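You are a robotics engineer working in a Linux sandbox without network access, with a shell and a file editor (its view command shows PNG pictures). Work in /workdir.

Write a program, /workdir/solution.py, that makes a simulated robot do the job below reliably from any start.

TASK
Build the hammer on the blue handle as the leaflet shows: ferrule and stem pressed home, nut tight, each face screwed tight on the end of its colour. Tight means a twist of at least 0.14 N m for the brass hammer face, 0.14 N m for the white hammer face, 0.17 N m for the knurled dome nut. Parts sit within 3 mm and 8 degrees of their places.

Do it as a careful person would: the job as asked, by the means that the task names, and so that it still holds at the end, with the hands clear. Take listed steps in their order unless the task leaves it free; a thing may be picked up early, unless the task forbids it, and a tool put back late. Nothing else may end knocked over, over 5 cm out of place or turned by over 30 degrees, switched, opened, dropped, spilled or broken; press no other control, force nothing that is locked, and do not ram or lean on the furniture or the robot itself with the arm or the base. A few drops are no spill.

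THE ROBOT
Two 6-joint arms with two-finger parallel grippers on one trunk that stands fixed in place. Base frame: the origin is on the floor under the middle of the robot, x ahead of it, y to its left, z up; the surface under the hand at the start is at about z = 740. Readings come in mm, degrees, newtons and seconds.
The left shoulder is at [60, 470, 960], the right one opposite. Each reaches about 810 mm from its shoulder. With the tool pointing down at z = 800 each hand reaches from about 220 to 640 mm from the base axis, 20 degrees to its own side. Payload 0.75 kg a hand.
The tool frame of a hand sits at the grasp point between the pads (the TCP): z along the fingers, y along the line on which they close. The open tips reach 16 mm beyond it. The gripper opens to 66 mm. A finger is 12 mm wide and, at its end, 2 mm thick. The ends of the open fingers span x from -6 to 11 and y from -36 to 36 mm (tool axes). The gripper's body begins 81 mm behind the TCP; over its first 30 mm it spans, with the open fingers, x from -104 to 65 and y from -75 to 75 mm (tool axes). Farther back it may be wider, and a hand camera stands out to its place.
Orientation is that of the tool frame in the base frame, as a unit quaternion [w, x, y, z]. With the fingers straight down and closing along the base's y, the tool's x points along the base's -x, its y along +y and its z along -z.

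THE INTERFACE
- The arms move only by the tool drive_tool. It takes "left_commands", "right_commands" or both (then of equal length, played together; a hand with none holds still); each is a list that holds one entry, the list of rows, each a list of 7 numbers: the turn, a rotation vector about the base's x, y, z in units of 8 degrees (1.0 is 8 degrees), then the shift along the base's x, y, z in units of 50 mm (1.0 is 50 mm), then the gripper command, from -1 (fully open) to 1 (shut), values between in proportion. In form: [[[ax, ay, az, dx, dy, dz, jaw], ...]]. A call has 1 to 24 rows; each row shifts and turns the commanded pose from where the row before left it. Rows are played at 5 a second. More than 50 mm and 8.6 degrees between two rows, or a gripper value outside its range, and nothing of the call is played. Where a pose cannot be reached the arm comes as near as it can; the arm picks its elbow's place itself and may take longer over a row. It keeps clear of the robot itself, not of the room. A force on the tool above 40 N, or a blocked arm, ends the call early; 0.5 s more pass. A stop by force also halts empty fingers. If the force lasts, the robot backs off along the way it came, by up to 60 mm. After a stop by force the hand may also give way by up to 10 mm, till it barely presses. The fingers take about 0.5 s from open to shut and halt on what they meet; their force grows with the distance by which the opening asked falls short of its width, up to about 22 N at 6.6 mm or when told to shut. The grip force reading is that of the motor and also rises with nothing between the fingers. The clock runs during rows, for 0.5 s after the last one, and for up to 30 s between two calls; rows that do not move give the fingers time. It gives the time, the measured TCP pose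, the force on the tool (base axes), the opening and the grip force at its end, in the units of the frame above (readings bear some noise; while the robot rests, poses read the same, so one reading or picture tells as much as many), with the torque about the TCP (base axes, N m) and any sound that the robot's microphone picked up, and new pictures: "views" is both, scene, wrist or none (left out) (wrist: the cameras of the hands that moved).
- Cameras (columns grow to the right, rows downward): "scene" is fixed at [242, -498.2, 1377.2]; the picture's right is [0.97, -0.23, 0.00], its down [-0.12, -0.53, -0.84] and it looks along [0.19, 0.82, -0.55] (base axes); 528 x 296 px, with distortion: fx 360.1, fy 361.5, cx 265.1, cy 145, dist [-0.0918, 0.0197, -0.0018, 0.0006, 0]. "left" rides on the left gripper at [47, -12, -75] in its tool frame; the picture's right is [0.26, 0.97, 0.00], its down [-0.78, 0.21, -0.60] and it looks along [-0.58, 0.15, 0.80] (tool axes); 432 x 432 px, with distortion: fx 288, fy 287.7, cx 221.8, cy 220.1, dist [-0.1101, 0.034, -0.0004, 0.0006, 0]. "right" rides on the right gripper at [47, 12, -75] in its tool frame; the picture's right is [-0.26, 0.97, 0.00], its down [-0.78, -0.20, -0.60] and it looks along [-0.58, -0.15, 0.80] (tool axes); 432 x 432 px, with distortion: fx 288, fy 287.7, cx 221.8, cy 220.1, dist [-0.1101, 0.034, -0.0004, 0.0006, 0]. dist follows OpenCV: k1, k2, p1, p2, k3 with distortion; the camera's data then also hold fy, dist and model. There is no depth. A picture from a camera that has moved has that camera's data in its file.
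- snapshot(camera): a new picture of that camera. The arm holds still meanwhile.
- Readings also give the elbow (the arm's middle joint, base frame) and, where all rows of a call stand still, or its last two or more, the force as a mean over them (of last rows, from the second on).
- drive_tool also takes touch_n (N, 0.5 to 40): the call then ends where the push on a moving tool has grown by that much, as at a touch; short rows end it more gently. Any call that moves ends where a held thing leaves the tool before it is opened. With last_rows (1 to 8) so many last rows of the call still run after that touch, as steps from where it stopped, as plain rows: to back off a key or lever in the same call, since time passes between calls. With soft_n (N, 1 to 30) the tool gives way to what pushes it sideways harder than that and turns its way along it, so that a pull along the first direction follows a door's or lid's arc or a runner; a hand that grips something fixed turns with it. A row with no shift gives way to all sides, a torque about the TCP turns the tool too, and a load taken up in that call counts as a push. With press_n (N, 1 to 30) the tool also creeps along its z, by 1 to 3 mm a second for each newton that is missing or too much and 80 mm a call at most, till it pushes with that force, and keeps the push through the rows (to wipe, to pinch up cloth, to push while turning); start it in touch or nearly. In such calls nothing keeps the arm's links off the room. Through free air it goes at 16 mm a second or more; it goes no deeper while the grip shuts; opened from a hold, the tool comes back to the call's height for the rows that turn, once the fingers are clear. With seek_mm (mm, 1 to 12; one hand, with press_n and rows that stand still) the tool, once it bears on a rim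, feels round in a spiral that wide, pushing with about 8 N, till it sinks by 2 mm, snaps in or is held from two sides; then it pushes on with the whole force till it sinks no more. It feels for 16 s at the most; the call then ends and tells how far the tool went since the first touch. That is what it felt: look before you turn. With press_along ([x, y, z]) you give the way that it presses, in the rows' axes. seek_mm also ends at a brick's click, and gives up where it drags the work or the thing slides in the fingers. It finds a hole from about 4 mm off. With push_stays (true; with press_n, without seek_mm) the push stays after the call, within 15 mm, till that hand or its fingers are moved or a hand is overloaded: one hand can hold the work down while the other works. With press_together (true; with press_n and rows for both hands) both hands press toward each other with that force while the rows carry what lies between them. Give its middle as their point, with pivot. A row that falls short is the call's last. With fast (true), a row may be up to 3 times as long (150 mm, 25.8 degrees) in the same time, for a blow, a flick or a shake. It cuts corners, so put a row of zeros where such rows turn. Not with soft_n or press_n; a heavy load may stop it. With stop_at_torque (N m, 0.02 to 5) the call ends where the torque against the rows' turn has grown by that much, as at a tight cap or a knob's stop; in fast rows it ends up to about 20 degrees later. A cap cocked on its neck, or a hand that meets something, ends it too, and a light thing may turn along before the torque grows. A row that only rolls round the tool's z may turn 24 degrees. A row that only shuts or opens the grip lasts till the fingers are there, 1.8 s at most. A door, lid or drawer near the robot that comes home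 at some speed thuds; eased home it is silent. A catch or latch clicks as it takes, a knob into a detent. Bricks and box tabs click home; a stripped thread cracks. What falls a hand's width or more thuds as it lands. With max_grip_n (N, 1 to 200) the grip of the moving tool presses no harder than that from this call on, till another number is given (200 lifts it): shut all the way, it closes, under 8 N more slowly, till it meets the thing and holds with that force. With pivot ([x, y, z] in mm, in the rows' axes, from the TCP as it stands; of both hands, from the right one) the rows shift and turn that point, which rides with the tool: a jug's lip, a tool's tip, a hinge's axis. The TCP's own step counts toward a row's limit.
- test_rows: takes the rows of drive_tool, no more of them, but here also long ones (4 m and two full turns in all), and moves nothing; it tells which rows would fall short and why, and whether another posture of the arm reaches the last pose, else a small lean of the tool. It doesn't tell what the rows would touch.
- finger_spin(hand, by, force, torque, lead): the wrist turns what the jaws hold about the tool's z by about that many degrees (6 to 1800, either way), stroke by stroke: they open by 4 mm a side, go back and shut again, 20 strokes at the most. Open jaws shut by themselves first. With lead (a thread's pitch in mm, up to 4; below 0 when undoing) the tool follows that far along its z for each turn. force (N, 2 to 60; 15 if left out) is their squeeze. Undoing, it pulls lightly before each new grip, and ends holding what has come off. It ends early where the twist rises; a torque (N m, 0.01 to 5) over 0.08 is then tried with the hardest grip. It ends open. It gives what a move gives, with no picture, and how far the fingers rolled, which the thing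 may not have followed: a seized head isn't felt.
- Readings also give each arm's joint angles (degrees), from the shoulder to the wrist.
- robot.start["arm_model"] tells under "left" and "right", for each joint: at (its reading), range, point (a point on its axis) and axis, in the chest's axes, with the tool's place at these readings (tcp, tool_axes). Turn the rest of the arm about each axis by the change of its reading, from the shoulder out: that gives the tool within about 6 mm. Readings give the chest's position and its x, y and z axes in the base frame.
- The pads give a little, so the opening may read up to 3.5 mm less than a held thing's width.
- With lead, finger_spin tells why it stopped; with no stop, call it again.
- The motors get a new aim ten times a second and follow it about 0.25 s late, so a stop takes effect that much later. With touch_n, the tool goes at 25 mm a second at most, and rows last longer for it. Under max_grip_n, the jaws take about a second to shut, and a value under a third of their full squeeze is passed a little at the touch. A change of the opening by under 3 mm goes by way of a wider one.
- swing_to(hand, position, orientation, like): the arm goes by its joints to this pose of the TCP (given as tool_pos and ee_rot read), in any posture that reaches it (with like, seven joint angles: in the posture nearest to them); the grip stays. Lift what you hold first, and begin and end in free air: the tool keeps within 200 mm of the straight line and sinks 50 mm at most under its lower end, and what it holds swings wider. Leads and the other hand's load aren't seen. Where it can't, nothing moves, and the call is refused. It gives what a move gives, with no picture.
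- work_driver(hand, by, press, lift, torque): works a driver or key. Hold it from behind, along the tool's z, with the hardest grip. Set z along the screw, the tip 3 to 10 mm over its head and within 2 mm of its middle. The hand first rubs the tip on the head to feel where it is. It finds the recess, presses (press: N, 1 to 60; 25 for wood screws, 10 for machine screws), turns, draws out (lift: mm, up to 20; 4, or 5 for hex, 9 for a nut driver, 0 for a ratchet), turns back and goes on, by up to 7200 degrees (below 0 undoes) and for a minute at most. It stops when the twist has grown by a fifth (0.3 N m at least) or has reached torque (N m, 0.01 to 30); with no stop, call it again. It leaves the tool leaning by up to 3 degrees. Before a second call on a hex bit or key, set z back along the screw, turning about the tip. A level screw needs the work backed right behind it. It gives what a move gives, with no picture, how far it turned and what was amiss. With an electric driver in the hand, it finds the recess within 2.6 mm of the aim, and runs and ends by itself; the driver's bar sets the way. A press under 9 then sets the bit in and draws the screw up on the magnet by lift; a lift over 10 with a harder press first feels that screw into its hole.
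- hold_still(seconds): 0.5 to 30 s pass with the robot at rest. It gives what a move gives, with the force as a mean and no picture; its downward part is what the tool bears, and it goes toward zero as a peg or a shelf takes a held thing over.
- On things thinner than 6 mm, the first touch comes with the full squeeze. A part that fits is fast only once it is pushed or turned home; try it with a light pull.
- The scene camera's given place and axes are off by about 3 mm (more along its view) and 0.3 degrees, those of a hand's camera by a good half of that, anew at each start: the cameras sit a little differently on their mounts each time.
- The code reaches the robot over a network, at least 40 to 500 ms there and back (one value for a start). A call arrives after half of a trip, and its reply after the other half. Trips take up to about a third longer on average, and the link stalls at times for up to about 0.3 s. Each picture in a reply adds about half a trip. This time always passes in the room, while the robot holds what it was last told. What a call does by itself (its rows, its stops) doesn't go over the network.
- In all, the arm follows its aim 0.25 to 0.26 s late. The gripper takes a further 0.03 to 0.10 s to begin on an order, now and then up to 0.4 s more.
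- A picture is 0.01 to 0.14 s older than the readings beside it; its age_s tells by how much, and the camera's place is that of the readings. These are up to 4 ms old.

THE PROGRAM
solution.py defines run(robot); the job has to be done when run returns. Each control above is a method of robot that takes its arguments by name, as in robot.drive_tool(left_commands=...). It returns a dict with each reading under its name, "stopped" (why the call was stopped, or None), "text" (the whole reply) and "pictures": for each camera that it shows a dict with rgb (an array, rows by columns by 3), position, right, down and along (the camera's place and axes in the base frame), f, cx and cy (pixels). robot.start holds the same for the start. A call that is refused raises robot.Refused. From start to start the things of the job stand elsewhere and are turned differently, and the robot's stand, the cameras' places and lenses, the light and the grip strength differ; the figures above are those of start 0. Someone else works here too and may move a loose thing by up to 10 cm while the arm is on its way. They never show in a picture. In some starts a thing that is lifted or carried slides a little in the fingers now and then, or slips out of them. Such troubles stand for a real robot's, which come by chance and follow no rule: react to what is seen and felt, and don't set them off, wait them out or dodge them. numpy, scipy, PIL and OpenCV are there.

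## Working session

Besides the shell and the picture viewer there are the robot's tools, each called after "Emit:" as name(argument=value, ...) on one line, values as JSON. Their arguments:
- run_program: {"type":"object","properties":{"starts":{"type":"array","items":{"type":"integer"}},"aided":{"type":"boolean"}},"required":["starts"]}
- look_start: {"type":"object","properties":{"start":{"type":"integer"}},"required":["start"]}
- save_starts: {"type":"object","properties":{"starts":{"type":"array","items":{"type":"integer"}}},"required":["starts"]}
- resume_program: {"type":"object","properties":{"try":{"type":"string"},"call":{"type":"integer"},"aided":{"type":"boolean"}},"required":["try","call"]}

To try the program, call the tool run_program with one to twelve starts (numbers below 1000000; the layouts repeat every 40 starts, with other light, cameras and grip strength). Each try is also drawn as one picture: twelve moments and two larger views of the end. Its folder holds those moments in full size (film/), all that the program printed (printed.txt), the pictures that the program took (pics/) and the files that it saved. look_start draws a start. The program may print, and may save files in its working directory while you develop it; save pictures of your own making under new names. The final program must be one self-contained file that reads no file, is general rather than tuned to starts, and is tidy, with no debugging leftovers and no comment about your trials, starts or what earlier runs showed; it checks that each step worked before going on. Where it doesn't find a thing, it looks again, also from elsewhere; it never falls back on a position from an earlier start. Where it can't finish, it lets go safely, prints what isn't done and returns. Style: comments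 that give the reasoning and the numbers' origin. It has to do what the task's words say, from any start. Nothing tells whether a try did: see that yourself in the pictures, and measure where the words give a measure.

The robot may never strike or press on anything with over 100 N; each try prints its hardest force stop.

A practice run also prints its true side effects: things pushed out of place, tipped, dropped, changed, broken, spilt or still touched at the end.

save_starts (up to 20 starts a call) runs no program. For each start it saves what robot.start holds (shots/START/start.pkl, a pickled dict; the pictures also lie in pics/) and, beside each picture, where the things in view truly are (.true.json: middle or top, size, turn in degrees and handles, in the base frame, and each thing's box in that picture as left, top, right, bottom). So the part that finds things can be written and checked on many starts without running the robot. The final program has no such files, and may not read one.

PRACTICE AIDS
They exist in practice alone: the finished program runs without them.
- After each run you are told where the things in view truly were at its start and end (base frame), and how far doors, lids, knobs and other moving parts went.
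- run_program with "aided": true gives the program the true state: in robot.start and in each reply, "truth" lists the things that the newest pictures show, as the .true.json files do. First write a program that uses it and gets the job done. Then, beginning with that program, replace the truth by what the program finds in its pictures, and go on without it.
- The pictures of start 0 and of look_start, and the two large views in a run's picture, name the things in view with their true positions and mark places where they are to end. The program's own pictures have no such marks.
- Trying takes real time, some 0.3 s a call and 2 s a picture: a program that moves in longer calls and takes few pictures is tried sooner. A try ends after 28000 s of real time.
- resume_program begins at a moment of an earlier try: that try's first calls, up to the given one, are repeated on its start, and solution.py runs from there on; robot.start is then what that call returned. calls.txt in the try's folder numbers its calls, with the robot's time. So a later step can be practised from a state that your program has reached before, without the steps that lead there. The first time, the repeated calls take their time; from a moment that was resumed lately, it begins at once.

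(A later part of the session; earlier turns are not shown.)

```bash
cd /workdir; cat src/a_geometry.py src/b_shapes.py src/c_vision.py
```

```text
"""Builds the leaflet's hammer on the blue handle.

Lengths are in mm, angles in degrees, poses are 4x4 matrices. All work is planned in the bench
frame: origin where the handle's axis meets the top of the parts board, x toward the leaflet, z up.
"""
import itertools
import re
from collections import deque, namedtuple
from copy import copy
from functools import cached_property, lru_cache, partial
from operator import itemgetter

import cv2
import numpy as np
from numpy.linalg import inv, norm
from scipy.sparse.csgraph import dijkstra
from scipy.spatial import ConvexHull
from scipy.spatial.transform import Rotation


class Trouble(Exception):
    """A step did not work; the message says what was seen or felt."""


class Stopped(Trouble):
    """The robot ended a move by itself."""


# ------------------------------------------------------------------------------------ geometry

X, Y, Z = np.eye(3)


def unit(vector):
    return vector / (norm(vector, axis=-1, keepdims=True) + 1e-12)


def angle(a, b):
    return np.degrees(np.arccos(np.clip(np.sum(unit(a) * unit(b), axis=-1), -1, 1)))


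def grid(*axes):
    return np.array(list(itertools.product(*axes)), float)


def pose(rotation, position):
    rotation, position = np.asarray(rotation, float), np.asarray(position, float)
    out = np.zeros(np.broadcast_shapes(rotation.shape[:-2], position.shape[:-1]) + (4, 4))
    out[..., :3, :3], out[..., :3, 3], out[..., 3, 3] = rotation, position, 1
    return out


def shift(vector):
    return pose(np.eye(3), vector)


def turn(axis, degrees=1.0):
    """The turn about an axis through the origin; an array of angles gives an array of poses."""
    vector = np.radians(np.asarray(degrees, float)[..., None] * axis)
    matrix = Rotation.from_rotvec(vector.reshape(-1, 3)).as_matrix()
    return pose(matrix.reshape(vector.shape[:-1] + (3, 3)), np.zeros(3))


def twist(six):
    """The pose made of a shift (first three numbers) and a rotation vector (last three)."""
    six = np.asarray(six, float)
    return shift(six[..., :3]) @ turn(six[..., 3:])


def untwist(poses):
    vector = Rotation.from_matrix(poses[..., :3, :3].reshape(-1, 3, 3)).as_rotvec(degrees=True)
    return np.concatenate([poses[..., :3, 3], vector.reshape(poses.shape[:-2] + (3,))], axis=-1)


def frame(origin, z, x_hint=None):
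    """A pose with the given z axis, whose x axis is as near to the hint as can be."""
    z = unit(np.asarray(z, float))
    if x_hint is None:
        x_hint = np.where(abs(z[..., :1]) < 0.9, X, Y)
    y = unit(np.cross(z, x_hint))
    return pose(np.stack(np.broadcast_arrays(np.cross(y, z), y, z), axis=-1), origin)


def apply(poses, points):
    """Moves a point or a list of points by a pose, or by each of an array of poses."""
    points = np.asarray(points, float)
    moved = np.atleast_2d(points) @ np.swapaxes(poses[..., :3, :3], -1, -2) + poses[..., None, :3, 3]
    return moved[..., 0, :] if points.ndim == 1 else moved


def between(start, end, fractions):
    """Poses on the straight way from one pose to another."""
    return start @ twist(np.asarray(fractions)[..., None] * untwist(inv(start) @ end))


class Solid:
    """A convex body, kept as the planes of its faces."""

    def __init__(self, corners):
        self.corners = np.asarray(corners, float)
        self.planes = np.unique(ConvexHull(self.corners).equations.round(5), axis=0)

    @classmethod
    def box(cls, xs, ys, zs):
        return cls(grid(xs, ys, zs))

    @classmethod
    def cylinder(cls, radius, zs, x=0.0, y=0.0):
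        around = np.radians(np.arange(0, 360, 30))
        return cls([(x + radius * np.cos(a), y + radius * np.sin(a), z) for a in around for z in zs])

    def moved(self, by):
        other = object.__new__(Solid)
        other.corners, other.planes = apply(by, self.corners), self.planes @ inv(by)
        return other

    def distance(self, points):
        """Negative inside; outside it never overrates the gap."""
        heights = self.planes[:, :3] @ points.reshape(-1, 3).T + self.planes[:, 3:]
        return heights.max(axis=0).reshape(points.shape[:-1])

    def hides(self, eye, points, grow=0.0):
        """Which of the sight lines from the eye to the points pass through the body."""
        start = self.planes[:, :3] @ eye + self.planes[:, 3] - grow
        slope = (points - eye) @ self.planes[:, :3].T
        crossing = -start / np.where(abs(slope) < 1e-9, 1e-9, slope)
        enters = np.where(slope <= -1e-9, crossing, 0).max(axis=-1)
        leaves = np.where(slope > -1e-9, crossing, 1).min(axis=-1)
        return np.maximum(enters, 0) < np.minimum(leaves, 1)

    @lru_cache(maxsize=None)
    def skin(self, spacing):
        """Points about that far apart all over the surface, the corners among them."""
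        points = [self.corners]
        for a, b, c in self.corners[ConvexHull(self.corners).simplices]:
            n = int(2 * max(norm(b - a), norm(c - a), norm(c - b)) / spacing) + 1
            i, j = np.triu_indices(n + 1)
            points.append(a + np.outer(i, b - a) / n + np.outer(n - j, c - a) / n)
        points = np.concatenate(points)
        first = np.unique(np.floor(points / spacing), axis=0, return_index=True)[1]
        return points[np.union1d(first, np.arange(len(self.corners)))]


def gaps(points, solids, limit):
    """The distance from each point to the nearest of the solids, up to the limit."""
    columns = np.ascontiguousarray(points.reshape(-1, 3).T)
    out = np.full(columns.shape[1], float(limit))
    for solid in solids:
        low, high = solid.corners.min(axis=0) - limit, solid.corners.max(axis=0) + limit
        near = np.flatnonzero(np.all((columns > low[:, None]) & (columns < high[:, None]), axis=0))
        if len(near):
            out[near] = np.minimum(out[near], solid.distance(columns[:, near].T))
    return out.reshape(points.shape[:-1])
# -------------------------------------------------------------------------------------- shapes
# Sizes not given by the task were measured by fitting these shapes to calibrated hand pictures.
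# A shape's outline(eye) gives the edge points seen from there, their directions (the shape lies
# to the left of them in the picture) and, for each, the colour channel that rises outward.

ANY, BRIGHTER, BLUER, GREENER, REDDER = range(5)

TABLE_Z, MAT_Z = -14.0, -12.0
BOARD = (-135, 115), (-230, 230), (-10.5, 0)
MAT = (-155, 300), (-250.2, 250.2), (TABLE_Z, MAT_Z)
LIP = (107, 115), (-230, 230), (0, 21.6)
BLOCK = (-40.15, 40.15), (-50.15, 50.15), (0, 36.3)
HOLDER = (25, 65), (135, 195), (0, 30)
REST = (20, 64), (-145, -125), (0, 8)
HANDLE_TOP = 153.5


def line(a, b, count, trim=0.0):
    a, b = np.array(a, float), np.array(b, float)
    along = trim + (1 - 2 * trim) * (np.arange(count) + 0.5) / count
    return a + np.outer(along, b - a), np.tile(unit(b - a), (count, 1))


def circle(radius, z, count):
    around = 2 * np.pi * np.arange(count) / count
    cos, sin = np.cos(around), np.sin(around)
    return np.c_[radius * cos, radius * sin, np.full(count, z)], np.c_[-sin, cos, 0 * cos]


def box_outline(box, eye, counts):
    """The edges of a box between a face that looks at the eye and one that does not."""
    pieces = [(np.zeros((0, 3)), np.zeros((0, 3)))]
    for k, high_i, high_j in itertools.product(range(3), (0, 1), (0, 1)):
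        i, j = (k + 1) % 3, (k + 2) % 3
        sees_i = (eye[i] > box[i][high_i]) == high_i
        sees_j = (eye[j] > box[j][high_j]) == high_j
        if counts[k] and sees_i != sees_j:
            ends = np.zeros((2, 3))
            ends[:, i], ends[:, j], ends[:, k] = box[i][high_i], box[j][high_j], box[k]
            pieces.append(line(*(ends if (high_i == high_j) == sees_i else ends[::-1]), counts[k]))
    return joined(pieces)


def joined(pieces):
    return tuple(np.concatenate(column) for column in zip(*pieces))


def chosen(points, directions, keep, channel):
    return points[keep], directions[keep], np.full(len(points), channel)[keep]


class Turned:
    """A shape of revolution about z, given by (radius, height) from bottom to top, outside and in the bore.

    A third number marks a corner that is sharp enough to show as a line even when both its sides are seen.
    """

    def __init__(self, outside, bore=(), channel=ANY):
        self.outside, self.bore = (np.array([p[:2] for p in side], float).reshape(-1, 2) for side in (outside, bore))
        self.channel = channel
        self.radius, self.length = self.outside.max(axis=0)
        ring = [*outside, *(bore[::-1] or [(0, self.length), (0, outside[0][1])])]
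        self.corners, self.sharp = np.array([p[:2] for p in ring], float), np.array([len(p) > 2 for p in ring])
        self.sides = np.roll(self.corners, -1, axis=0) - self.corners
        self.normals = unit(self.sides)[:, ::-1] * (1, -1)
        # Points round each corner, and stations along each side, about 1.5 mm apart.
        counts = np.rint(4 * self.corners[:, 0]).astype(int)
        self.of_corner = np.repeat(np.arange(len(ring)), counts)
        self.around = np.concatenate([2 * np.pi * np.arange(n) / max(n, 1) for n in counts])
        counts = np.rint(norm(self.sides, axis=1) / 1.5).astype(int)
        self.of_side = np.repeat(np.arange(len(ring)), counts)
        along = np.concatenate([(np.arange(n) + 0.5) / max(n, 1) for n in counts])
        self.stations = self.corners[self.of_side] + along[:, None] * self.sides[self.of_side]

    def radius_at(self, heights):
        return np.interp(heights, self.outside[:, 1], self.outside[:, 0], left=0, right=0)

    def contains(self, points):
        radii, heights = np.hypot(points[..., 0], points[..., 1]), points[..., 2]
        hollow = np.interp(heights, self.bore[:, 1], self.bore[:, 0], left=0, right=0) if len(self.bore) else 0
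        return (radii >= hollow + 0.02) & (radii < self.radius_at(heights) - 0.02)

    def hides(self, eye, points):
        """Tests each sight line just off its point, and all along where it passes the shape."""
        middle, rays = self.outside[[0, -1], 1].mean(), unit(eye - points)
        size = np.hypot(self.radius, self.length - middle)
        passing = np.sum((middle * Z - points) * rays, axis=1) + np.arange(-size, size, 2.5)[:, None]
        steps = np.r_[np.outer([0.4, 1, 2], np.ones(len(points))), passing.clip(3.5)]
        return self.contains(points + steps[..., None] * rays).any(axis=0)

    def outline(self, eye):
        def swept(flat, around):
            return np.c_[flat[:, 0] * np.cos(around), flat[:, 0] * np.sin(around), flat[:, 1]]

        points = swept(self.corners[self.of_corner], self.around)
        before, after = (swept(self.normals[self.of_corner - k], self.around) for k in (1, 0))
        facing = np.array([np.sum(normal * unit(eye - points), axis=1) for normal in (before, after)])
        rim = facing.prod(axis=0) < 0
        keep = rim | (self.sharp[self.of_corner] & (facing.min(axis=0) > 0.15))
        tangents = np.c_[-np.sin(self.around), np.cos(self.around), 0 * self.around]
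        outer = rim & (self.of_corner < len(self.outside))
        pieces = [(points[keep], tangents[keep], (before + after)[keep], outer[keep])]
        # Along a side, the sight line grazes where it is square to the normal.
        normals = self.normals[self.of_side]
        cosine = ((self.stations[:, 0] - normals[:, 1] * (eye[2] - self.stations[:, 1]) / (normals[:, 0] + 1e-9))
                  / (norm(eye[:2]) + 1e-9))
        keep = (abs(cosine) < 0.97) & (normals[:, 0] > 0)
        for side in (1, -1):
            around = np.arctan2(eye[1], eye[0]) + side * np.arccos(cosine[keep])
            pieces.append((swept(self.stations[keep], around), swept(unit(self.sides)[self.of_side][keep], around),
                           swept(normals[keep], around), np.ones(len(around), bool)))
        points, directions, outward, outer = joined(pieces)
        directions *= np.where(np.sum(np.cross(points - eye, directions) * outward, axis=1) > 0, 1, -1)[:, None]
        return chosen(points, directions, ~self.hides(eye, points), np.where(outer, self.channel, ANY))


class Drilled:
    """A box that stands on z = 0, with a hole along z."""

    def __init__(self, box, radius):
        self.box, self.radius, self.solid = box, radius, Solid.box(*box)

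    def outline(self, eye):
        mouth = circle(self.radius, self.box[2][1] * (eye[2] > 0), 24)
        return chosen(*joined([box_outline(self.box, eye, (16, 14, 14)), mouth]), slice(None), ANY)

    def hides(self, eye, points):
        return self.solid.hides(eye, points, -0.1)


class Group:
    """Shapes that belong together, each with its pose."""

    def __init__(self, members, radius=None, length=None):
        self.members, self.radius, self.length = members, radius, length

    def outline(self, eye):
        pieces = []
        for shape, at in self.members:
            points, directions, channels = shape.outline(apply(inv(at), eye))
            pieces.append((apply(at, points), directions @ at[:3, :3].T, channels))
        points, directions, channels = joined(pieces)
        return chosen(points, directions, ~self.hides(eye, points), channels)

    def hides(self, eye, points):
        return np.any([shape.hides(apply(inv(at), eye), apply(inv(at), points)) for shape, at in self.members], axis=0)


# A part's z axis points away from what it is put on, and z = 0 is the end that goes on first.
HANDLE = Turned([(0, 37), (12.2, 37.01), (12.9, 58), (14, 96), (14, 120), (13.5, 140.2), (12.7, 141.5), (10.4, 141.51),
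                 (10.4, 152.7), (9.7, HANDLE_TOP)], [(0, 120), (7.2, 120.01), (7.3, 152.7, 1), (8, HANDLE_TOP)], REDDER)
FERRULE = Turned([(13.6, 0), (13.9, 0.3), (13.95, 10.8), (13.1, 11.6)],
                 [(11.5, 0), (10.9, 0.7), (10.95, 10.7, 1), (11.7, 11.6)], BLUER)
STEM = Turned([(6.3, 0), (7, 0.7), (7, 29.9), (13.5, 29.91), (13.5, 33.1, 1), (4.87, 33.11), (4.87, 90), (3.9, 90.5),
               (3.9, 103), (3, 104, 1)])
SHANK = Turned([(4.87, 0), (4.87, 30)])
SLEEVE = Turned([(11.6, 0, 1), (11.6, 2.7), (8.5, 10), (8.5, 28), (10.6, 32), (10.6, 34, 1)],
                [(6, 0), (5.35, 0.8, 1), (5.35, 33.2, 1), (6, 34)])
NUT = Turned([(11.95, 0, 1), (11.95, 12, 1), (9.6, 15.3), (5, 17.5), (0, 18)],
             [(4.2, 0), (3.4, 0.8, 1), (3.4, 13), (0, 13.01)])
# The head has its white end toward +y, and a thinner stud there than on its brass end.
BARREL = [(12.7, -11), (12.7, -3.8, 1), (12.7, 0, 1)]
WHITE_END, BRASS_END = (frame((0, 24 * side, 13), side * Y) for side in (1, -1))
HEAD = Group([(Drilled(((-13.9, 13.9), (-12.95, 12.95), (0.1, 25.9)), 5.2), np.eye(4)),
              (Turned(BARREL + [(2.9, 0.01), (2.9, 5.5), (2.3, 6), (2.3, 7.5)]), WHITE_END),
              (Turned(BARREL + [(3.9, 0.01), (3.9, 5), (3.2, 5.5), (3.2, 7.8)]), BRASS_END)], 14, 26)
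FACE_BORE = [(4.15, 0), (3.3, 0.9, 1), (3.3, 9), (0, 9.01)]
BRASS_FACE = Turned([(13.55, 0), (13.9, 0.55, 1), (14, 15.3), (12.45, 17.3, 1)], FACE_BORE, BLUER)
WHITE_FACE = Turned([(13.55, 0), (13.9, 0.55, 1), (13.9, 15.3), (13.3, 16.7), (11.5, 17.3)], FACE_BORE)
< truncated lines 323-360 >
... @staticmethod
    def stood(x, yaw=0.0):
        return shift((x, 0, -5)) @ turn(Z, yaw) @ turn(Y, 30)

    @staticmethod
    def outline(eye):
        corners = [(0, -210, 250), (0, -210, 0), (0, 210, 0), (0, 210, 250)]
        return chosen(*joined([line(a, b, 30) for a, b in zip(corners, corners[1:])]), slice(None), ANY)


class Hand:
    """The gripper at one opening, in the tool frame. A finger's y counts from its pad."""
    TIP = 16.1
    PAD_X = 3.5  # the middle of the fingertip
    BLADE = [(8.6, -0.3, TIP), (-1.2, -0.3, TIP), (8.6, 2.4, TIP), (-1.2, 2.4, TIP), (19.5, 5, -38),
             (19.5, 26, -38), (-21, 26, -38), *grid((-30, 19.5), (7.6, 26), (-62,))]
    KNUCKLE = [(x, y, z) for x, z in ((19, -38), (25, -44), (27, -50), (25, -57), (19, -61)) for y in (5.5, 26)]
    SLIDER = grid((-28, 20), (7.3, 30), (-60, -85))
    RAIL = Solid.box((-30, 30), (-75, 75), (-115, -81))
    CAMERA = Solid.box((30, 66), (-26, 26), (-100, -68))
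    BRACKET = Solid.box((-108, -40), (-36, 36), (-165, -92))
    MOTOR = Solid.box((-45, 32), (-36, 36), (-225, -115))

    def __init__(self, opening):
        self.opening = opening
        self.fingers = [Solid((np.array(piece) + Y * opening / 2) * (1, side, 1))
                        for piece in (self.BLADE, self.KNUCKLE, self.SLIDER) for side in (1, -1)]
        self.solids = self.fingers + [self.RAIL, self.CAMERA, self.BRACKET, self.MOTOR]

    @staticmethod
    @lru_cache(maxsize=None)
    def at(opening):
        return Hand(opening)

    @cached_property
    def skin(self):
        """Points all over the hand, and the berth that each needs: more where its place is less sure."""
        points = np.concatenate([solid.skin(9 if k < 2 else 26) for k, solid in enumerate(self.solids)])
        return points, np.interp(-points[:, 2], (0, 100), (0, 2))

    def outline(self, eye):
        p, d = joined([line((19.4, 26.05, -38), (8.55, 2.44, self.TIP), 24, 0.06),
                       line((8.55, -0.27, self.TIP), (-1.15, -0.27, self.TIP), 8, 0.16),
                       line((-1.15, -0.27, self.TIP), (-27.8, 7.3, -56), 24, 0.02)])
        p, mirror = p + Y * self.opening / 2, np.array([1, -1, 1])
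        return chosen(np.r_[p, p * mirror], np.r_[d, -d * mirror], slice(None), BRIGHTER)
# -------------------------------------------------------------------------------------- vision

class View:
    """One picture, the pose of its camera, and the solids that may stand in the way."""

    def __init__(self, picture):
        self.rgb = np.asarray(picture["rgb"])
        self.focal = np.array([picture["f"], picture.get("fy", picture["f"])])
        self.centre = np.array([picture["cx"], picture["cy"]])
        self.distortion = np.array(picture.get("dist", np.zeros(5)), float)
        self.pose = frame(picture["position"], picture["along"], picture["right"])
        self.size = np.array(self.rgb.shape[1::-1])
        self.screens, self.fingers = [], []  # the fingers are kept in the camera's own frame

    @property
    def eye(self):
        return self.pose[:3, 3]

    def pixels(self, local):
        """Pixels of points in the camera's frame; far outside the picture for those behind it."""
        x, y = np.moveaxis(local[..., :2] / np.maximum(local[..., 2:], 1e-3), -1, 0).clip(-3, 3)
        k1, k2, p1, p2, k3 = self.distortion
        r2 = np.minimum(x * x + y * y, 1.6)
        gain = 1 + r2 * (k1 + r2 * (k2 + r2 * k3))
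        return self.centre + self.focal * np.stack([x * gain + 2 * p1 * x * y + p2 * (r2 + 2 * x * x),
                                                    y * gain + 2 * p2 * x * y + p1 * (r2 + 2 * y * y)], axis=-1)

    def project(self, points):
        return self.pixels((points - self.eye) @ self.pose[:3, :3])

    def rays(self, pixels):
        matrix = np.r_[np.c_[np.diag(self.focal), self.centre], [Z]]
        flat = cv2.undistortPoints(pixels.reshape(-1, 1, 2).astype(float), matrix, self.distortion)[:, 0]
        return unit(np.c_[flat, np.ones(len(flat))] @ self.pose[:3, :3].T).reshape(pixels.shape[:-1] + (3,))

    def sees(self, points, screens=()):
        pixels = self.project(points)
        seen = np.all((pixels > 4) & (pixels < self.size - 5), axis=-1)
        for solid in (*[finger.moved(self.pose) for finger in self.fingers], *self.screens, *screens):
            seen[seen] = ~solid.hides(self.eye, points[seen], 0.8)
        return seen

    def normals(self, points, directions):
        along = unit(self.project(points + 0.1 * directions) - self.project(points))
        return np.stack([-along[..., 1], along[..., 0]], axis=-1)

    @cached_property
    def light(self):
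        """The picture with its gamma undone: only there does blur leave an edge in its place."""
        return ((self.rgb / 255.0) ** 2.2).astype(np.float32)

    @cached_property
    def channels(self):
        """Log brightness and log colour ratios, whose steps do not depend on light or colour cast."""
        red, green, blue = np.moveaxis(np.log(cv2.GaussianBlur(self.rgb.astype(np.float32), (0, 0), 0.7) + 12), 2, 0)
        return {BRIGHTER: (red + green) / 2, BLUER: 2 * (blue - red),
                GREENER: 3 * green - 1.5 * (red + blue), REDDER: red - blue}

    @cached_property
    def contours(self):
        """Each pixel's edge as a vector up to 1 long, at twice the angle of its normal, so that signs drop out."""
        root = cv2.GaussianBlur(np.sqrt(self.light), (0, 0), 0.8)
        across, down = cv2.Sobel(root, -1, 1, 0) / 8, cv2.Sobel(root, -1, 0, 1) / 8
        doubled = np.dstack([(across ** 2 - down ** 2).sum(axis=2), 2 * (across * down).sum(axis=2)])
        size = norm(doubled, axis=2)
        # Set against grain and against its strongest neighbour, so a strong edge is no wider than a weak one.
        return doubled / (cv2.dilate(size, np.ones((3, 3))) + 0.015 ** 2)[..., None]

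    def edges(self, pixels, normals, channels, reach):
        """How far along each normal the best edge within reach lies, and its strength (0 to 1)."""
        offset, strength = np.zeros(len(pixels)), np.zeros(len(pixels))
        for channel in np.unique(channels):
            these = channels == channel
            at, normal, span, rough, sure = pixels[these], normals[these], reach, 0.0, 1.0
            if channel != ANY:
                step = profile_steps(self.channels[channel], at, normal, reach)[0][..., 0]
                rough, sure = best_peak(step, step / 0.1, reach)
                at, span = at + normal * rough[:, None], 2
            step, level = profile_steps(self.light, at, normal, span)
            step = norm(step, axis=2)
            # Grain grows with the root of the light; 0.08 is some five times what it gives.
            fine, clear = best_peak(step, step / (np.sqrt(level.mean(axis=2)) + 0.05) / 0.08, span)
            offset[these], strength[these] = rough + fine, np.sqrt(sure * clear) if channel != ANY else clear
        return offset, strength


def sample(image, pixels):
    """The picture's values at a two-dimensional array of pixels."""
    pixels = pixels.astype(np.float32)
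    values = cv2.remap(image, pixels[..., 0], pixels[..., 1], cv2.INTER_LINEAR, borderMode=cv2.BORDER_REPLICATE)
    return np.atleast_3d(values)


def profile_steps(image, pixels, normals, reach):
    """The change per pixel and the level along each normal, at half pixels, over 3 pixels' width."""
    line_pixels = pixels[:, None] + np.arange(-reach - 1, reach + 1.1, 0.5)[:, None] * normals[:, None]
    aside = np.stack([-normals[:, 1], normals[:, 0]], axis=1)[:, None]
    profile = sum(sample(image, line_pixels + k * aside) for k in (-1, 0, 1)) / 3
    return profile[:, 2:] - profile[:, :-2], profile[:, 1:-1]


def best_peak(step, strength, reach):
    places = np.arange(-reach, reach + 0.1, 0.5)
    before, here, after = step[:, :-2], step[:, 1:-1], step[:, 2:]
    strength = np.where((here >= before) & (here > after), strength[:, 1:-1].clip(0, 2), 0)
    pick = np.arange(len(step)), (strength * np.exp(-(places / reach) ** 2)).argmax(axis=1)
    bend = np.minimum(before[pick] - 2 * here[pick] + after[pick], -1e-9)
    return places[pick[1]] + (0.25 * (before[pick] - after[pick]) / bend).clip(-1, 1), strength[pick].clip(0, 1)


class Fit:
    """Moves a shape till its outline lies on the edges in the views.

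    The move is a twist about the pivot, whose covariance is known beforehand. After the fit,
    pose is the shape's, move the twist, information what the pictures alone say about it,
    count the number of outline points in sight, and support the share of them on an edge.
    """
    NOISE = 0.5  # px; twice the scatter of single edge points, as neighbours share their errors

    def __init__(self, shape, start, views, covariance, reaches, pivot=None, screens=(), first=None):
        pivot = start if pivot is None else pivot
        prior = inv(covariance)
        self.pose = start if first is None else first
        self.move = untwist(inv(pivot) @ self.pose @ inv(start) @ pivot)
        for reach in reaches:
            moved_pivot = pivot @ shift(self.move[:3])
            slopes, offsets, strengths = joined([self.measure(shape, v, moved_pivot, reach, screens) for v in views])
            step, scale = np.zeros(6), max(reach / 4, 0.5)
            for _ in range(4):
                miss = offsets - slopes @ step
                weights = strengths / (1 + (miss / scale) ** 2) / max(self.NOISE, scale) ** 2
                self.information = slopes.T @ (slopes * weights[:, None])
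                step = np.linalg.solve(self.information + prior, slopes.T @ (weights * offsets) - prior @ self.move)
            self.move = np.r_[self.move[:3] + step[:3], untwist(turn(step[3:]) @ turn(self.move[3:]))[3:]]
            self.pose = pivot @ twist(self.move) @ inv(pivot) @ start
        self.count = len(offsets)
        self.support = np.sum(strengths * np.exp(-(offsets - slopes @ step) ** 2 / 2)) / max(self.count, 1)
        self.covariance = inv(self.information + prior)

    def measure(self, shape, view, pivot, reach, screens):
        """For each outline point in sight: its pixel shift per unit of twist, and the edge near it."""
        points, directions, channels = shape.outline(apply(inv(self.pose), view.eye))
        points, directions = apply(self.pose, points), directions @ self.pose[:3, :3].T
        seen = view.sees(points, screens)
        if not seen.any():
            return np.zeros((0, 6)), np.zeros(0), np.zeros(0)
        points = points[seen]
        pixels, normals = view.project(points), view.normals(points, directions[seen])
        nudged = apply(pivot @ NUDGES @ inv(pivot), points)
        slopes = np.sum((view.project(nudged) - pixels) * normals, axis=2).T / NUDGE
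        return (slopes, *view.edges(pixels, normals, channels[seen], reach))


NUDGE = 0.01
NUDGES = twist(NUDGE * np.eye(6))


def scan(shape, poses, offsets, views, blur=1.0):
    """For each pose, shifted by each offset: how well the shape's outline lies along contours (up to 1)."""
    scores, counts = np.zeros((len(poses), len(offsets))), np.full((len(poses), 1), 10.0)
    for view in views:
        contours = cv2.GaussianBlur(view.contours, (0, 0), blur)
        for k, start in enumerate(poses):
            points, directions, _ = shape.outline(apply(inv(start), view.eye))
            points, directions = apply(start, points), directions @ start[:3, :3].T
            seen = view.sees(points)
            if seen.any():
                u, v = view.normals(points[seen], directions[seen]).T
                found = sample(contours, view.project(points[seen] + offsets[:, None]))
                scores[k] += found[..., 0] @ (u * u - v * v) + found[..., 1] @ (2 * u * v)
                counts[k] += seen.sum()
    return scores / counts


def peaks(scores, poses, offsets, count):
    """The best poses of a scan that differ from one another by 3 mm or 12 degrees."""
    found = []
    for flat in np.argsort(-scores, axis=None)[:400]:
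        candidate = shift(offsets[flat % len(offsets)]) @ poses[flat // len(offsets)]
        if all(norm((candidate - other)[:3] * (10, 10, 10, 1)) > 3 for other in found):
            found.append(candidate)
            if len(found) == count:
                break
    return found


def search_near(shape, start, views, covariance, pivot=None):
    """A fit that first scans round the start, twice as far as the covariance suggests."""
    offsets = grid(*[np.linspace(-2, 2, 1 + 2 * int(2 * d)) * d * (d >= 0.5) for d in np.sqrt(np.diag(covariance)[:3])])
    offsets = offsets @ (start if pivot is None else pivot)[:3, :3].T
    starts = [start, *peaks(scan(shape, [start], offsets, views), [start], offsets, 3)]
    return max((Fit(shape, start, views, covariance, (4, 3, 2, 2), pivot, first=first) for first in starts),
               key=lambda fit: fit.support)


def spread(mm, degrees):
    """The covariance of a pose that may be that far off; each is one number or three."""
    return np.diag(np.r_[np.broadcast_to(mm, 3), np.broadcast_to(degrees, 3)] ** 2.0)


def best_camera(view, cameras, blur):
    """Of many poses of the camera, the one from which the bench's outline best matches the picture."""
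    slopes = np.zeros((len(view.channels) + 1, *(view.size[::-1] + 2), 2), np.float32)
    for channel, image in view.channels.items():
        slope = np.dstack([cv2.Sobel(image, -1, 1, 0), cv2.Sobel(image, -1, 0, 1)]) / 8
        size = norm(slope, axis=2, keepdims=True)
        slopes[channel, 1:-1, 1:-1] = cv2.GaussianBlur(slope * size / (size ** 2 + 0.01), (0, 0), blur)
    points, directions, channels = Bench.outline(cameras[:, :3, 3].mean(axis=0))
    scores = []
    for some in np.array_split(inv(cameras), len(cameras) // 1000 + 1):
        pixels = view.pixels(apply(some, points))
        along = unit(view.pixels(apply(some, points + directions)) - pixels)
        u, v = np.moveaxis(np.clip(np.rint(pixels).astype(int) + 1, 0, view.size + 1), -1, 0)
        slope = slopes[channels, v, u]
        scores.append(np.sum(slope[..., 1] * along[..., 0] - slope[..., 0] * along[..., 1], axis=1))
    return cameras[np.concatenate(scores).argmax()]


def find_bench(view, table_height):
    """The bench's pose in the frame of the view's camera pose, with the fit that proves it."""
    middle, camera = np.array([450.0, 0.0, 0.0]), view.pose
    # First all that the arms can reach, then the neighbourhood of the best match.
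    for span, step, blur in (((250, 350, 30), (12, 12, 5), 3), ((12, 12, 5), (3, 3, 1), 1.5)):
        places = middle + grid(*[np.arange(-a, a + 1, b) for a, b in zip(span, step)])
        benches = shift(places * (1, 1, 0) + Z * (table_height - TABLE_Z)) @ turn(Z, places[:, 2])
        bench = camera @ inv(best_camera(view, inv(benches) @ camera, blur))
        middle = untwist(bench)[[0, 1, 5]]
    return Fit(Bench, bench, [view], spread((10, 10, 3), (0.3, 0.3, 2)), (4, 3, 2))
```

```bash
cd /workdir; sed -n 168,210p src/b_shapes.py; cat src/d_linkage.py src/e_arm.py
```

```text
BRASS_FACE = Turned([(13.55, 0), (13.9, 0.55, 1), (14, 15.3), (12.45, 17.3, 1)], FACE_BORE, BLUER)
WHITE_FACE = Turned([(13.55, 0), (13.9, 0.55, 1), (13.9, 15.3), (13.3, 16.7), (11.5, 17.3)], FACE_BORE)
LID = Turned([(26, 0), (26, 14, 1)], channel=BLUER)  # two tin lids lie among the parts


class Bench:
    """What stands fast: mat, parts board, steel block and handle. The cameras locate by it."""
    board, lip, block = Solid.box(*BOARD), Solid.box(*LIP), Solid.box(*BLOCK)
    handle = Solid.cylinder(15, (36, 141))
    neck = Solid.cylinder(11, (141, HANDLE_TOP))
    table, mat = Solid.box((-177, 500), (-900, 900), (-60, TABLE_Z)), Solid.box(*MAT)
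    holder, rest = Solid.box(*HOLDER), Solid.box(*REST)
    wall = Solid.box((-900, 900), (570, 700), (-60, 900))
    bottles, cloths = Solid.box((-130, 400), (-900, -350), (-60, 80)), Solid.box((-130, 400), (320, 900), (-60, 55))
    trays, rag = Solid.box((68, 400), (-900, -284), (-60, 20)), Solid.box((120, 400), (275, 900), (-60, 35))
    floors = [table, mat, board, rest]
    fixtures = [lip, block, holder, wall, bottles, cloths, trays, rag]

    @classmethod
    def outline(cls, eye):
        def clear(points, *solids):
            return ~np.any([s.hides(eye, points, 3) for s in solids + (cls.handle, cls.neck)], axis=0)

        pieces = []
        p, d = box_outline(BOARD, eye, (24, 40, 0))
        pieces.append(chosen(p, d, clear(p, cls.block) & (p[:, 0] < 100), BLUER))
        p, d = box_outline(LIP, eye, (0, 40, 0))
        pieces.append(chosen(p, d, clear(p, cls.block) & (p[:, 2] > 5) & (p[:, 0] > 110), BLUER))
        p, d = box_outline(MAT, eye, (20, 20, 0))
        pieces.append(chosen(p, d, clear(p, cls.block, cls.board) & (p[:, 0] < 120), GREENER))
        p, d = box_outline(BLOCK, eye, (12, 14, 5))
        pieces.append(chosen(p, d, clear(p), BRIGHTER))
        return joined(pieces)


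class Leaflet:
    """An A3 sheet on a stand, from the middle of its lower edge; it leans back by 30 degrees."""
    solid = Solid.box((-3, 150), (-215, 215), (-12, 300))

    @staticmethod
    def stood(x, yaw=0.0):
        return shift((x, 0, -5)) @ turn(Z, yaw) @ turn(Y, 30)

# ---------------------------------------------------------------------------------- kinematics
# Both arms are alike. The link sizes are those of robot.start["arm_model"]; the angles here all
# count counter-clockwise about the link's own z or y, and poses are taken from the shoulder.

UPPER_ARM, FOREARM, WRIST_TO_TCP = np.array([60.0, 0.0, 300.0]), 300.0, 199.7
# The joints' ranges less a margin. The elbow stays short of straight (11), the wrist's bend away
# from 0, where its two rolls swap, and the upper arm does not lean back into the robot's stand.
JOINT_LOW = np.array([-100.0, -14.0, 28.0, -168.0, 14.0, -168.0])
JOINT_HIGH = np.array([100.0, 68.0, 160.0, 168.0, 119.0, 168.0])


def links(joints):
    """The poses of upper arm, forearm and tool."""
    a = np.moveaxis(np.asarray(joints, float), -1, 0)
    upper = turn(Z, a[0]) @ turn(Y, a[1])
    fore = upper @ shift(UPPER_ARM) @ turn(Y, a[2]) @ turn(Z, a[3])
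    return upper, fore, fore @ shift(FOREARM * Z) @ turn(Y, a[4]) @ turn(Z, a[5]) @ shift(WRIST_TO_TCP * Z)


def joints_for(tool):
    """The angles that give this pose with the elbow up; beyond reach the elbow comes out just past its limit."""
    wrist = tool[..., :3, 3] - WRIST_TO_TCP * tool[..., :3, 2]
    length, crank = norm(UPPER_ARM), np.arctan2(UPPER_ARM[0], UPPER_ARM[2])
    bend = np.arccos(((norm(wrist, axis=-1) ** 2 - length ** 2 - FOREARM ** 2) / (2 * length * FOREARM)).clip(-1, 0.978))
    lean = (np.arctan2(norm(wrist[..., :2], axis=-1), wrist[..., 2])
            - np.arctan2(FOREARM * np.sin(bend), length + FOREARM * np.cos(bend)))
    arm = np.degrees([np.arctan2(wrist[..., 1], wrist[..., 0]), lean - crank, bend + crank])
    rest = turn(Y, -arm[1] - arm[2]) @ turn(Z, -arm[0]) @ tool
    hand = np.degrees([np.arctan2(rest[..., 1, 2], rest[..., 0, 2]), np.arccos(np.clip(rest[..., 2, 2], -1, 1)),
                       np.arctan2(rest[..., 2, 1], -rest[..., 2, 0])])
    return np.moveaxis(np.r_[arm, hand], 0, -1)


def leeway(joints):
    """How far the joint nearest to its limit is from it."""
    return np.minimum(joints - JOINT_LOW, JOINT_HIGH - joints).min(axis=-1)


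class Calibration:
    """Where an arm's tool truly is in the bench frame, learnt from its camera's sightings of the bench.

    The error has 18 parts: a twist of the shoulder, a zero for each joint and a twist of the tool.
    """
    PRIOR = np.diag(np.r_[15, 15, 15, 0.7, 0.7, 2, 1, 1, 1, 4, 4, 4, 1.5, 1.5, 2.5, 0.3, 0.3, 0.3] ** -2.0)
    REST = spread(0.4, 0.08)  # what those parts leave unexplained

    def __init__(self, shoulder):
        self.shoulder = shoulder
        self.error, self.covariance = np.zeros(18), inv(self.PRIOR)
        self.sightings = []

    def links(self, joints, error=None):
        error = self.error if error is None else error
        root = self.shoulder @ twist(error[..., :6])
        upper, fore, tool = links(joints + error[..., 6:12])
        return root @ upper, root @ fore, root @ tool @ twist(error[..., 12:])

    def tool(self, joints, error=None):
        return self.links(joints, error)[2]

    def joints(self, tool):
        root = self.shoulder @ twist(self.error[:6])
        return joints_for(inv(root) @ tool @ inv(twist(self.error[12:]))) - self.error[6:12]

    def slopes(self, joints):
        """The tool's twist, in its own frame, per unit of each part of the error."""
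        nudged = self.tool(joints[..., None, :], self.error + NUDGE * np.eye(18))
        return np.swapaxes(untwist(inv(self.tool(joints))[..., None, :, :] @ nudged), -1, -2) / NUDGE

    def doubt(self, joints):
        """The covariance of the tool's pose."""
        slopes = self.slopes(joints)
        return slopes @ self.covariance @ slopes.T + self.REST

    def add(self, joints, tool, information):
        """Takes in one sighting. One that disagrees with the others loses its weight."""
        self.sightings.append((joints, tool, np.linalg.solve(np.eye(6) + information @ self.REST, information)))
        joints, tools, information = map(np.array, zip(*self.sightings))
        for tolerance in (1e4, 100, 15, 15):
            miss, slopes = untwist(inv(self.tool(joints)) @ tools), self.slopes(joints)
            surprise = np.einsum("ni,nij,nj->n", miss, information, miss)
            weighted = information @ slopes / (1 + surprise / tolerance)[:, None, None]
            self.covariance = inv(np.einsum("nij,nik->jk", slopes, weighted) + self.PRIOR)
            self.error = self.error + self.covariance @ (np.einsum("ni,nij->j", miss, weighted) - self.PRIOR @ self.error)
# ---------------------------------------------------------------------------------------- arms

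WIDE_OPEN = 66


class Arm:
    """One arm with its gripper and camera. Poses given to it are true ones, in the bench frame."""
    # By how much each joint's command leads it when it comes to rest from a falling and from a
    # rising move. Friction and weight cause this; the arm refines the numbers with every move.
    LEAD = np.array([[-0.25, -1.8, -0.9, -0.15, -0.2, -0.3], [0.25, -0.5, -0.4, 0.15, 0.2, 0.3]])
    FOREARM_POINTS, LINK_RADIUS = np.outer(np.linspace(0, FOREARM, 9), Z), 45
    UPPER_SOLID = Solid.box((-45, 105), (-50, 50), (0, 345))
    FORE_SOLID = Solid.box((-45, 45), (-45, 45), (-30, FOREARM + 30))
    TRAVEL_GAP = 25
    STIFFNESS = np.array([43, 265, 227, 10, 37, 10])  # N m per radian, from force readings against leads

    def __init__(self, cell, name, shoulder):
        self.cell, self.name, self.shoulder = cell, name, shoulder
        self.calibration = Calibration(inv(cell.bench) @ shoulder)
        self.command, self.lead, self.rising = self.joints, self.LEAD.copy(), np.zeros(6, int)
        self.jaw = -1.0
        self.mount = inv(self.read_pose) @ View(cell.reply["pictures"][name]).pose
        self.views = deque(maxlen=12)
        self.held, self.grip = None, None  # the part in the hand, and its pose in the tool frame

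    # Readings

    def reading(self, key):
        return np.array(self.cell.reply[f"{self.name}_{key}"])

    @property
    def read_pose(self):
        return pose(Rotation.from_quat(np.roll(self.reading("ee_rot"), -1)).as_matrix(), self.reading("tool_pos"))

    @property
    def joints(self):
        return joints_for(inv(self.shoulder) @ self.read_pose)

    @property
    def tool(self):
        return self.calibration.tool(self.joints)

    @property
    def opening(self):
        return float(self.reading("gripper_width"))

    @property
    def resistance(self):
        """The torque against a clockwise roll, the wrist's own friction included."""
        return -self.reading("torque") @ self.read_pose[:3, 2]

    @property
    def has_lost_hold(self):
        """Whether the fingers have shut further than they can on what they held, even at its very edge."""
        return self.held is not None and self.opening < 0.6 * self.held.width - 1.5

    @property
    def other(self):
        return next(arm for arm in self.cell.arms if arm is not self)

    # Room to move

    @property
    def load(self):
        """The solids of the loose part in the hand, in the tool frame."""
        return [solid.moved(self.grip) for solid in self.held.solids] if self.held and not self.held.mounted else []

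    def solids(self, joints=None):
        upper, fore, tool = self.calibration.links(self.joints if joints is None else joints)
        return ([solid.moved(tool) for solid in Hand.at(round(self.opening)).solids + self.load]
                + [self.UPPER_SOLID.moved(upper), self.FORE_SOLID.moved(fore)])

    def clearance(self, joints, solids, opening=None, load=()):
        """The least gap between the solids and forearm, hand or load (points in the tool frame)."""
        _, fore, tool = self.calibration.links(joints)
        points, berth = Hand.at(round(self.opening if opening is None else opening)).skin
        points, berth = np.vstack([points, *load]), np.r_[berth, np.zeros(len(load))]
        hand = gaps(apply(tool, points), solids, self.TRAVEL_GAP + 6) - berth
        arm = gaps(apply(fore, self.FOREARM_POINTS), solids, self.TRAVEL_GAP + self.LINK_RADIUS + 1) - self.LINK_RADIUS
        return np.minimum(hand.min(axis=-1), arm.min(axis=-1))

    def awkwardness(self, tools, solids, opening):
        """A cost for each column of tool poses, passed one after the other; infinite where they cannot be."""
        joints = self.calibration.joints(tools)
        slack, gap = leeway(joints).min(axis=0), np.full(joints.shape[1], -99.0)
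        slack[np.ptp(joints, axis=0).max(axis=1) > 90] = -1  # the wrist would flip on the way
        if np.any(slack > 0):
            gap[slack > 0] = self.clearance(joints[:, slack > 0], solids, opening).min(axis=0)
        cost = risk(gap) + np.exp(-slack.clip(0) / 6) + sweep(joints[0], self.joints) / 4000
        return np.where(gap > -0.5, cost, np.inf)

    def route(self, goal):
        """Joint postures that lead to the goal clear of everything; less clear only near the two ends."""
        start, solids = self.joints, self.cell.solids() + self.other.solids()
        load = apply(self.grip, self.held.skin) if self.held else ()
        ends = np.array([start, goal])
        end_gaps = self.clearance(ends, solids, load=load)

        def is_free(a, b, widening):
            path = np.linspace(a, b, int(sweep(a, b) / 20) + 3)
            needed = np.min(end_gaps - 2 + widening * sweep(path[:, None], ends), axis=1).clip(None, self.TRAVEL_GAP)
            return all(np.all(self.clearance(path[k::3], solids, load=load) >= needed[k::3]) for k in range(3))

        if is_free(start, goal, 0.15):
            return [goal]
        random, tools = np.random.default_rng(0), self.calibration.tool(ends)
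        steps = shift(np.outer([30, 70, 120, 190], Z))[:, None]
        away = self.calibration.joints(np.r_[steps @ tools, tools @ inv(steps)])
        about = start + random.random((100, 1)) * (goal - start) + random.normal((0, -15, 0, 0, 0, 0), 18, (100, 6))
        stops = np.r_[away.reshape(-1, 6), about].clip(JOINT_LOW, JOINT_HIGH)
        stops = np.r_[ends, stops[self.clearance(stops, solids, load=load) >= min(*end_gaps, self.TRAVEL_GAP)]]
        for widening in (0.15, 0.02):
            chain = shortest_chain(sweep(stops[:, None], stops) + 40, lambda i, j: is_free(stops[i], stops[j], widening))
            if chain:
                return list(stops[chain[1:]])
        raise Trouble(f"the {self.name} arm finds no free way")

    # Motion

    def play(self, commands, rest=0):
        """Sends commanded postures as rows, then that many rows of rest."""
        commands = np.array([self.command, *commands])
        poses = links(commands)[2]
        turns = untwist(poses[1:] @ inv(poses[:-1]))[:, 3:] / 8
        rows = np.r_[np.c_[turns, np.diff(poses[:, :3, 3], axis=0) / 50], np.zeros((rest, 6))]
        rows = np.diff((np.cumsum(rows, axis=0) / 2).round(3) * 2, axis=0, prepend=0)
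        rows = np.c_[rows, np.full(len(rows), self.jaw)]
        self.command = commands[-1]
        for some in np.array_split(rows, (len(rows) - 1) // 24 + 1):
            reply = self.cell.call("drive_tool", **{f"{self.name}_commands": [some.tolist()]})
            if reply["stopped"]:
                self.command = self.joints
                raise Stopped(reply["stopped"])
        if self.jaw == 1 and self.has_lost_hold:
            raise Stopped(f"the {self.held.name} is no longer in the {self.name} hand")

    def follow(self, postures, mm=40.0, degrees=7.0, rest=3, free=True):
        """Moves through joint postures at that much a row, with each joint's command leading it."""
        start, commands, command = self.joints, [], self.command
        path = paced(np.array([start, *postures]), mm, degrees)
        extreme, moving = start, np.zeros(6, bool)
        for joints in path:
            moves = abs(joints - extreme) > 0.08
            self.rising = np.where(moves, joints > extreme, self.rising)
            extreme, moving = np.where(moves, joints, extreme), moving | moves
            wanted = np.where(moving, joints + self.lead[self.rising, range(6)], command)
            commands += list(paced(np.array([command, wanted]), 48, 8.3))
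            command = wanted
        self.play(commands, rest)
        if free:
            self.learn_lead(start)

    def learn_lead(self, start):
        side, now = (self.rising, range(6)), self.joints
        surplus = (self.command - now).clip(self.LEAD[0] - 0.8, self.LEAD[1] + 0.8) - self.lead[side]
        # A joint that stuck tells only that it needs at least this lead.
        surplus[(abs(now - start) < 0.06) & ((surplus > 0) != self.rising)] = 0
        surplus /= 2  # the motors' aims scatter by a third of a degree
        self.lead[side] += surplus
        # After a long move it is the weight that has changed, which shifts both leads alike.
        self.lead[1 - self.rising, range(6)] += surplus * min(sweep(start, now) / 60, 1)
        band = np.diff(self.lead, axis=0)[0].clip(*np.outer((0.4, 2), np.diff(self.LEAD, axis=0)))
        self.lead[1 - self.rising, range(6)] = self.lead[side] - (2 * self.rising - 1) * band

    def travel(self, goal):
        """Goes to a pose or a posture by a free way. If it has hold of the hammer, it lets go first."""
        if self.held and self.held.mounted:
            self.release()
        goal = self.calibration.joints(goal) if np.ndim(goal) == 2 else np.asarray(goal, float)
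        self.follow(self.route(goal), rest=4)

    def glide(self, goal, mm=10.0, free=True):
        """Goes to a pose on the straight way."""
        self.follow(self.calibration.joints(between(self.tool, goal, np.linspace(0.1, 1, 10))), mm, 4, free=free)

    def roll(self, degrees, rest=1):
        """Rolls the wrist alone. Rows that do nothing else may be 24 degrees long."""
        self.play(np.linspace(self.command, self.command + degrees * np.eye(6)[5], int(abs(degrees) / 23) + 2)[1:], rest)

    def aim(self, command):
        """Sets the commanded posture outright. Rows only add to it, and each with a millimetre's scatter."""
        goal = self.shoulder @ links(command)[2]
        self.cell.call("swing_to", hand=self.name, position=goal[:3, 3].tolist(),
                       orientation=np.roll(Rotation.from_matrix(goal[:3, :3]).as_quat(), 1).tolist(),
                       like=self.reading("joint angles").tolist())
        self.command = command

    def place(self, point, line):
        """Where a point of the tool is in a pose's frame, and its shift there for a degree of each joint."""
        here, *moved = apply(inv(line) @ self.calibration.tool(self.joints + np.eye(7, 6, -1) / 10), point)
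        return here, 10 * (moved - here).T

    def bend(self, point, line):
        """The turn of the wrist that brings the point onto the pose's z axis; the wrist sticks least."""
        here, slopes = self.place(point, line)
        return np.r_[0, 0, 0, np.linalg.lstsq(slopes[:2, 3:5], -here[:2], rcond=0.2)[0].clip(-1.5, 1.5), 0]

    def settle(self, point, goal, across, along):
        """Nudges a point of the tool to a pose's origin, to within so much across and along that pose's z.

        Each nudge lands with a millimetre's scatter, so it takes a few. The shoulder, which sticks
        most, is left slack between its two leads, or else the scatter would make it creep on.
        """
        shares = np.array([0.25, 0, 0.4, 1, 1, 0])
        for patience in (1, 1, 1, 1, 1.2, 1.4, 1.6, 1.8, 2):
            miss, slopes = self.place(point, goal)
            if norm(miss[:2]) < across * patience and abs(miss[2]) < along * patience:
                break
            command = self.command + shares * np.linalg.lstsq(slopes * shares, -miss * (0.8, 0.8, 0.6), rcond=0.1)[0]
            command[1] = self.joints[1] + self.lead[:, 1].mean()
            self.play([command.clip(*(self.joints + self.lead + [[-1.2], [1.2]]))], rest=1)

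    def stroke(self, point, line):
        """The joints' turns that take the point 1 mm down the pose's z axis: by the shoulder alone where it can."""
        slopes = self.place(point, line)[1]
        if angle(slopes[:, 1], -Z) < 12:
            return np.eye(6)[1] / -slopes[2, 1]
        return self.calibration.joints(shift(-line[:3, 2]) @ self.tool) - self.joints

    def advance(self, point, line, level):
        """A short move along the pose's z axis, till the point would be at that level."""
        way = self.place(point, line)[0][2] - level
        self.follow([self.joints + way * self.stroke(point, line)], 5, free=False)

    def peck(self, point, line, way):
        """Draws back that far, corrects the aim while clear, and comes on again."""
        back = -way * self.stroke(point, line)
        back += np.sign(back) * (abs(back) > 0.1) * np.diff(self.lead, axis=0)[0]
        bend = 0.7 * self.bend(point, line)
        self.play(self.command + np.outer([0.5, 1, 1, 1, 1, 0.45, 0.2, 0], back) + np.outer([0, 0, 0, 1, 1, 1, 1, 1], bend), 2)

    def push(self, point, line, newtons):
        """Presses down the pose's z axis. Each joint is wound up by its share, so the tool keeps its lean."""
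        torques = -newtons * np.degrees(self.place(point, line)[1][2]) / 1000
        wind = np.degrees(torques / self.STIFFNESS)
        goal = self.joints + wind + self.lead.mean(axis=0) + np.diff(self.lead, axis=0)[0] * wind.clip(-0.5, 0.5)
        self.play(np.linspace(self.command, goal, 5)[1:], rest=2)

    def open(self, width):
        self.jaw = 1 - 2 * min(width, WIDE_OPEN) / WIDE_OPEN
        self.play([self.command], rest=2)

    def release(self):
        """Lets go, and draws back along the fingers till they are clear."""
        part = self.held
        self.open(max(self.opening, part.widest) + 14)
        self.held = None
        self.glide(self.tool @ shift(-part.approach * Z))

    # Sight

    def fingers_in_view(self, opening):
        return [finger.moved(inv(self.mount)) for finger in Hand.at(round(opening)).fingers]

    def snapshot(self):
        view = View(self.cell.call("snapshot", camera=self.name)["pictures"][self.name])
        view.joints, view.pose, view.screens = self.joints, self.tool @ self.mount, self.other.solids()
        view.fingers = self.fingers_in_view(self.opening)
        self.views.append(view)
        return view

    def look(self):
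        """A picture, which also refines the calibration."""
        view = self.snapshot()
        self.sight_bench(view)
        return view

    def sight_bench(self, view):
        tool, doubt = self.calibration.tool(view.joints), self.calibration.doubt(view.joints)
        view.pose, reaches = tool @ self.mount, (4, 2, 2)
        slack = np.sqrt(np.trace(doubt[3:, 3:]) + np.trace(doubt[:3, :3]) / 25)  # 5 mm look like a degree
        if slack > 0.5:
            span = min(3 * slack, 10)
            pans = np.arange(-span, span, 0.75)
            view.pose = best_camera(view, view.pose @ turn(grid(pans, pans, pans[::2])), 3)
            tool, doubt, reaches = view.pose @ inv(self.mount), spread(2 * span, span / 2), (10, 7, 4, 2, 2)
        fit = Fit(Bench, np.eye(4), [view], 9 * doubt, reaches, tool, self.cell.loose_solids() + self.cell.hammer_solids())
        if fit.count * fit.support > 15 and fit.support > 0.45:
            self.calibration.add(view.joints, inv(fit.pose) @ tool, fit.information)
        for earlier in self.views:
            earlier.pose = self.calibration.tool(earlier.joints) @ self.mount
        return fit

    def sight_load(self):
        """Sees how the part lies in the fingers: it may have slid along the pads or swung between them."""
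        part, view = self.held, self.look()
        pivot = self.tool @ shift(apply(self.grip, part.hold))
        poses = pivot @ turn(Y, np.arange(-24, 25, 4)) @ inv(pivot) @ self.tool @ self.grip
        slides = grid(np.arange(-8, 8, 0.7), [0], np.arange(-6, part.approach / 3.5, 0.7)) @ pivot[:3, :3].T
        starts = [self.tool @ self.grip, *peaks(scan(part.shape, poses, slides, [view]), poses, slides, 6)]
        freedom = spread((2, 0.5, 2), (1.5, 1, 1) if part.shape is NUT else (3, 4, 2))  # a dome shows little of its lean
        # Bright metal has many false edges, so a change has to be seen the better the bigger it is.
        fit = max((Fit(part.shape, start, [view], freedom, (4, 3, 2, 2), pivot) for start in starts),
                  key=lambda fit: fit.support - 0.03 * norm(apply(fit.pose, part.hold) - pivot[:3, 3]) ** 0.5
                  - 0.005 * angle(fit.pose[:3, 2], starts[0][:3, 2]))
        if fit.support > 0.55:
            self.grip = inv(self.tool) @ fit.pose
        return fit

    def find_mount(self, views):
        """Finds the camera's true place on the hand by the open fingers, which are in every picture."""
        hand, bare = Hand.at(WIDE_OPEN), [copy(view) for view in views]
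        for view in bare:
            view.pose, view.screens, view.fingers = self.mount, [], []
        fit = Fit(hand, np.eye(4), bare, spread(3, 0.3), (14, 8, 4, 2, 2), self.mount)
        self.mount = inv(fit.pose) @ self.mount
        for view in views:
            view.fingers = self.fingers_in_view(WIDE_OPEN)


def risk(gap):
    """The cost of passing that close. A unit of cost stands for about one failure in a hundred."""
    return 20 * np.exp(-np.maximum(gap, -1) / 2)


def sweep(a, b):
    """About how far the hand's farthest-moving point goes between two postures."""
    return norm((a - b) * (9, 9, 7, 3.5, 3.5, 2), axis=-1)  # mm for each degree of each joint


def shortest_chain(lengths, is_free):
    """The stops from 0 to 1: the shortest chain is tried, and a blocked leg struck out, till one is free."""
    known_free = set()
    for _ in range(400):
        before, chain = dijkstra(lengths, indices=0, return_predecessors=True)[1], [1]
        while chain[0] > 0:
            chain.insert(0, before[chain[0]])
        if chain[0] < 0:
            break
        for leg in zip(chain, chain[1:]):
            if leg not in known_free and not is_free(*leg):
                lengths[leg] = lengths[leg[::-1]] = 0
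                break
            known_free.add(leg)
        else:
            return chain
    return None


def paced(postures, mm, degrees):
    """Postures along a path, the first left out, with at most that much tool motion between them."""
    dense = np.concatenate([np.linspace(a, b, int(sweep(a, b) / 15) + 2) for a, b in zip(postures, postures[1:])])
    tools = links(dense)[2]
    steps = untwist(inv(tools[:-1]) @ tools[1:])
    rows = np.r_[0, np.cumsum(np.maximum(norm(steps[:, :3], axis=1) / mm, norm(steps[:, 3:], axis=1) / degrees))]
    marks = np.linspace(0, rows[-1], int(rows[-1]) + 2)[1:]
    return np.stack([np.interp(marks, rows, column) for column in dense.T], axis=1)
```

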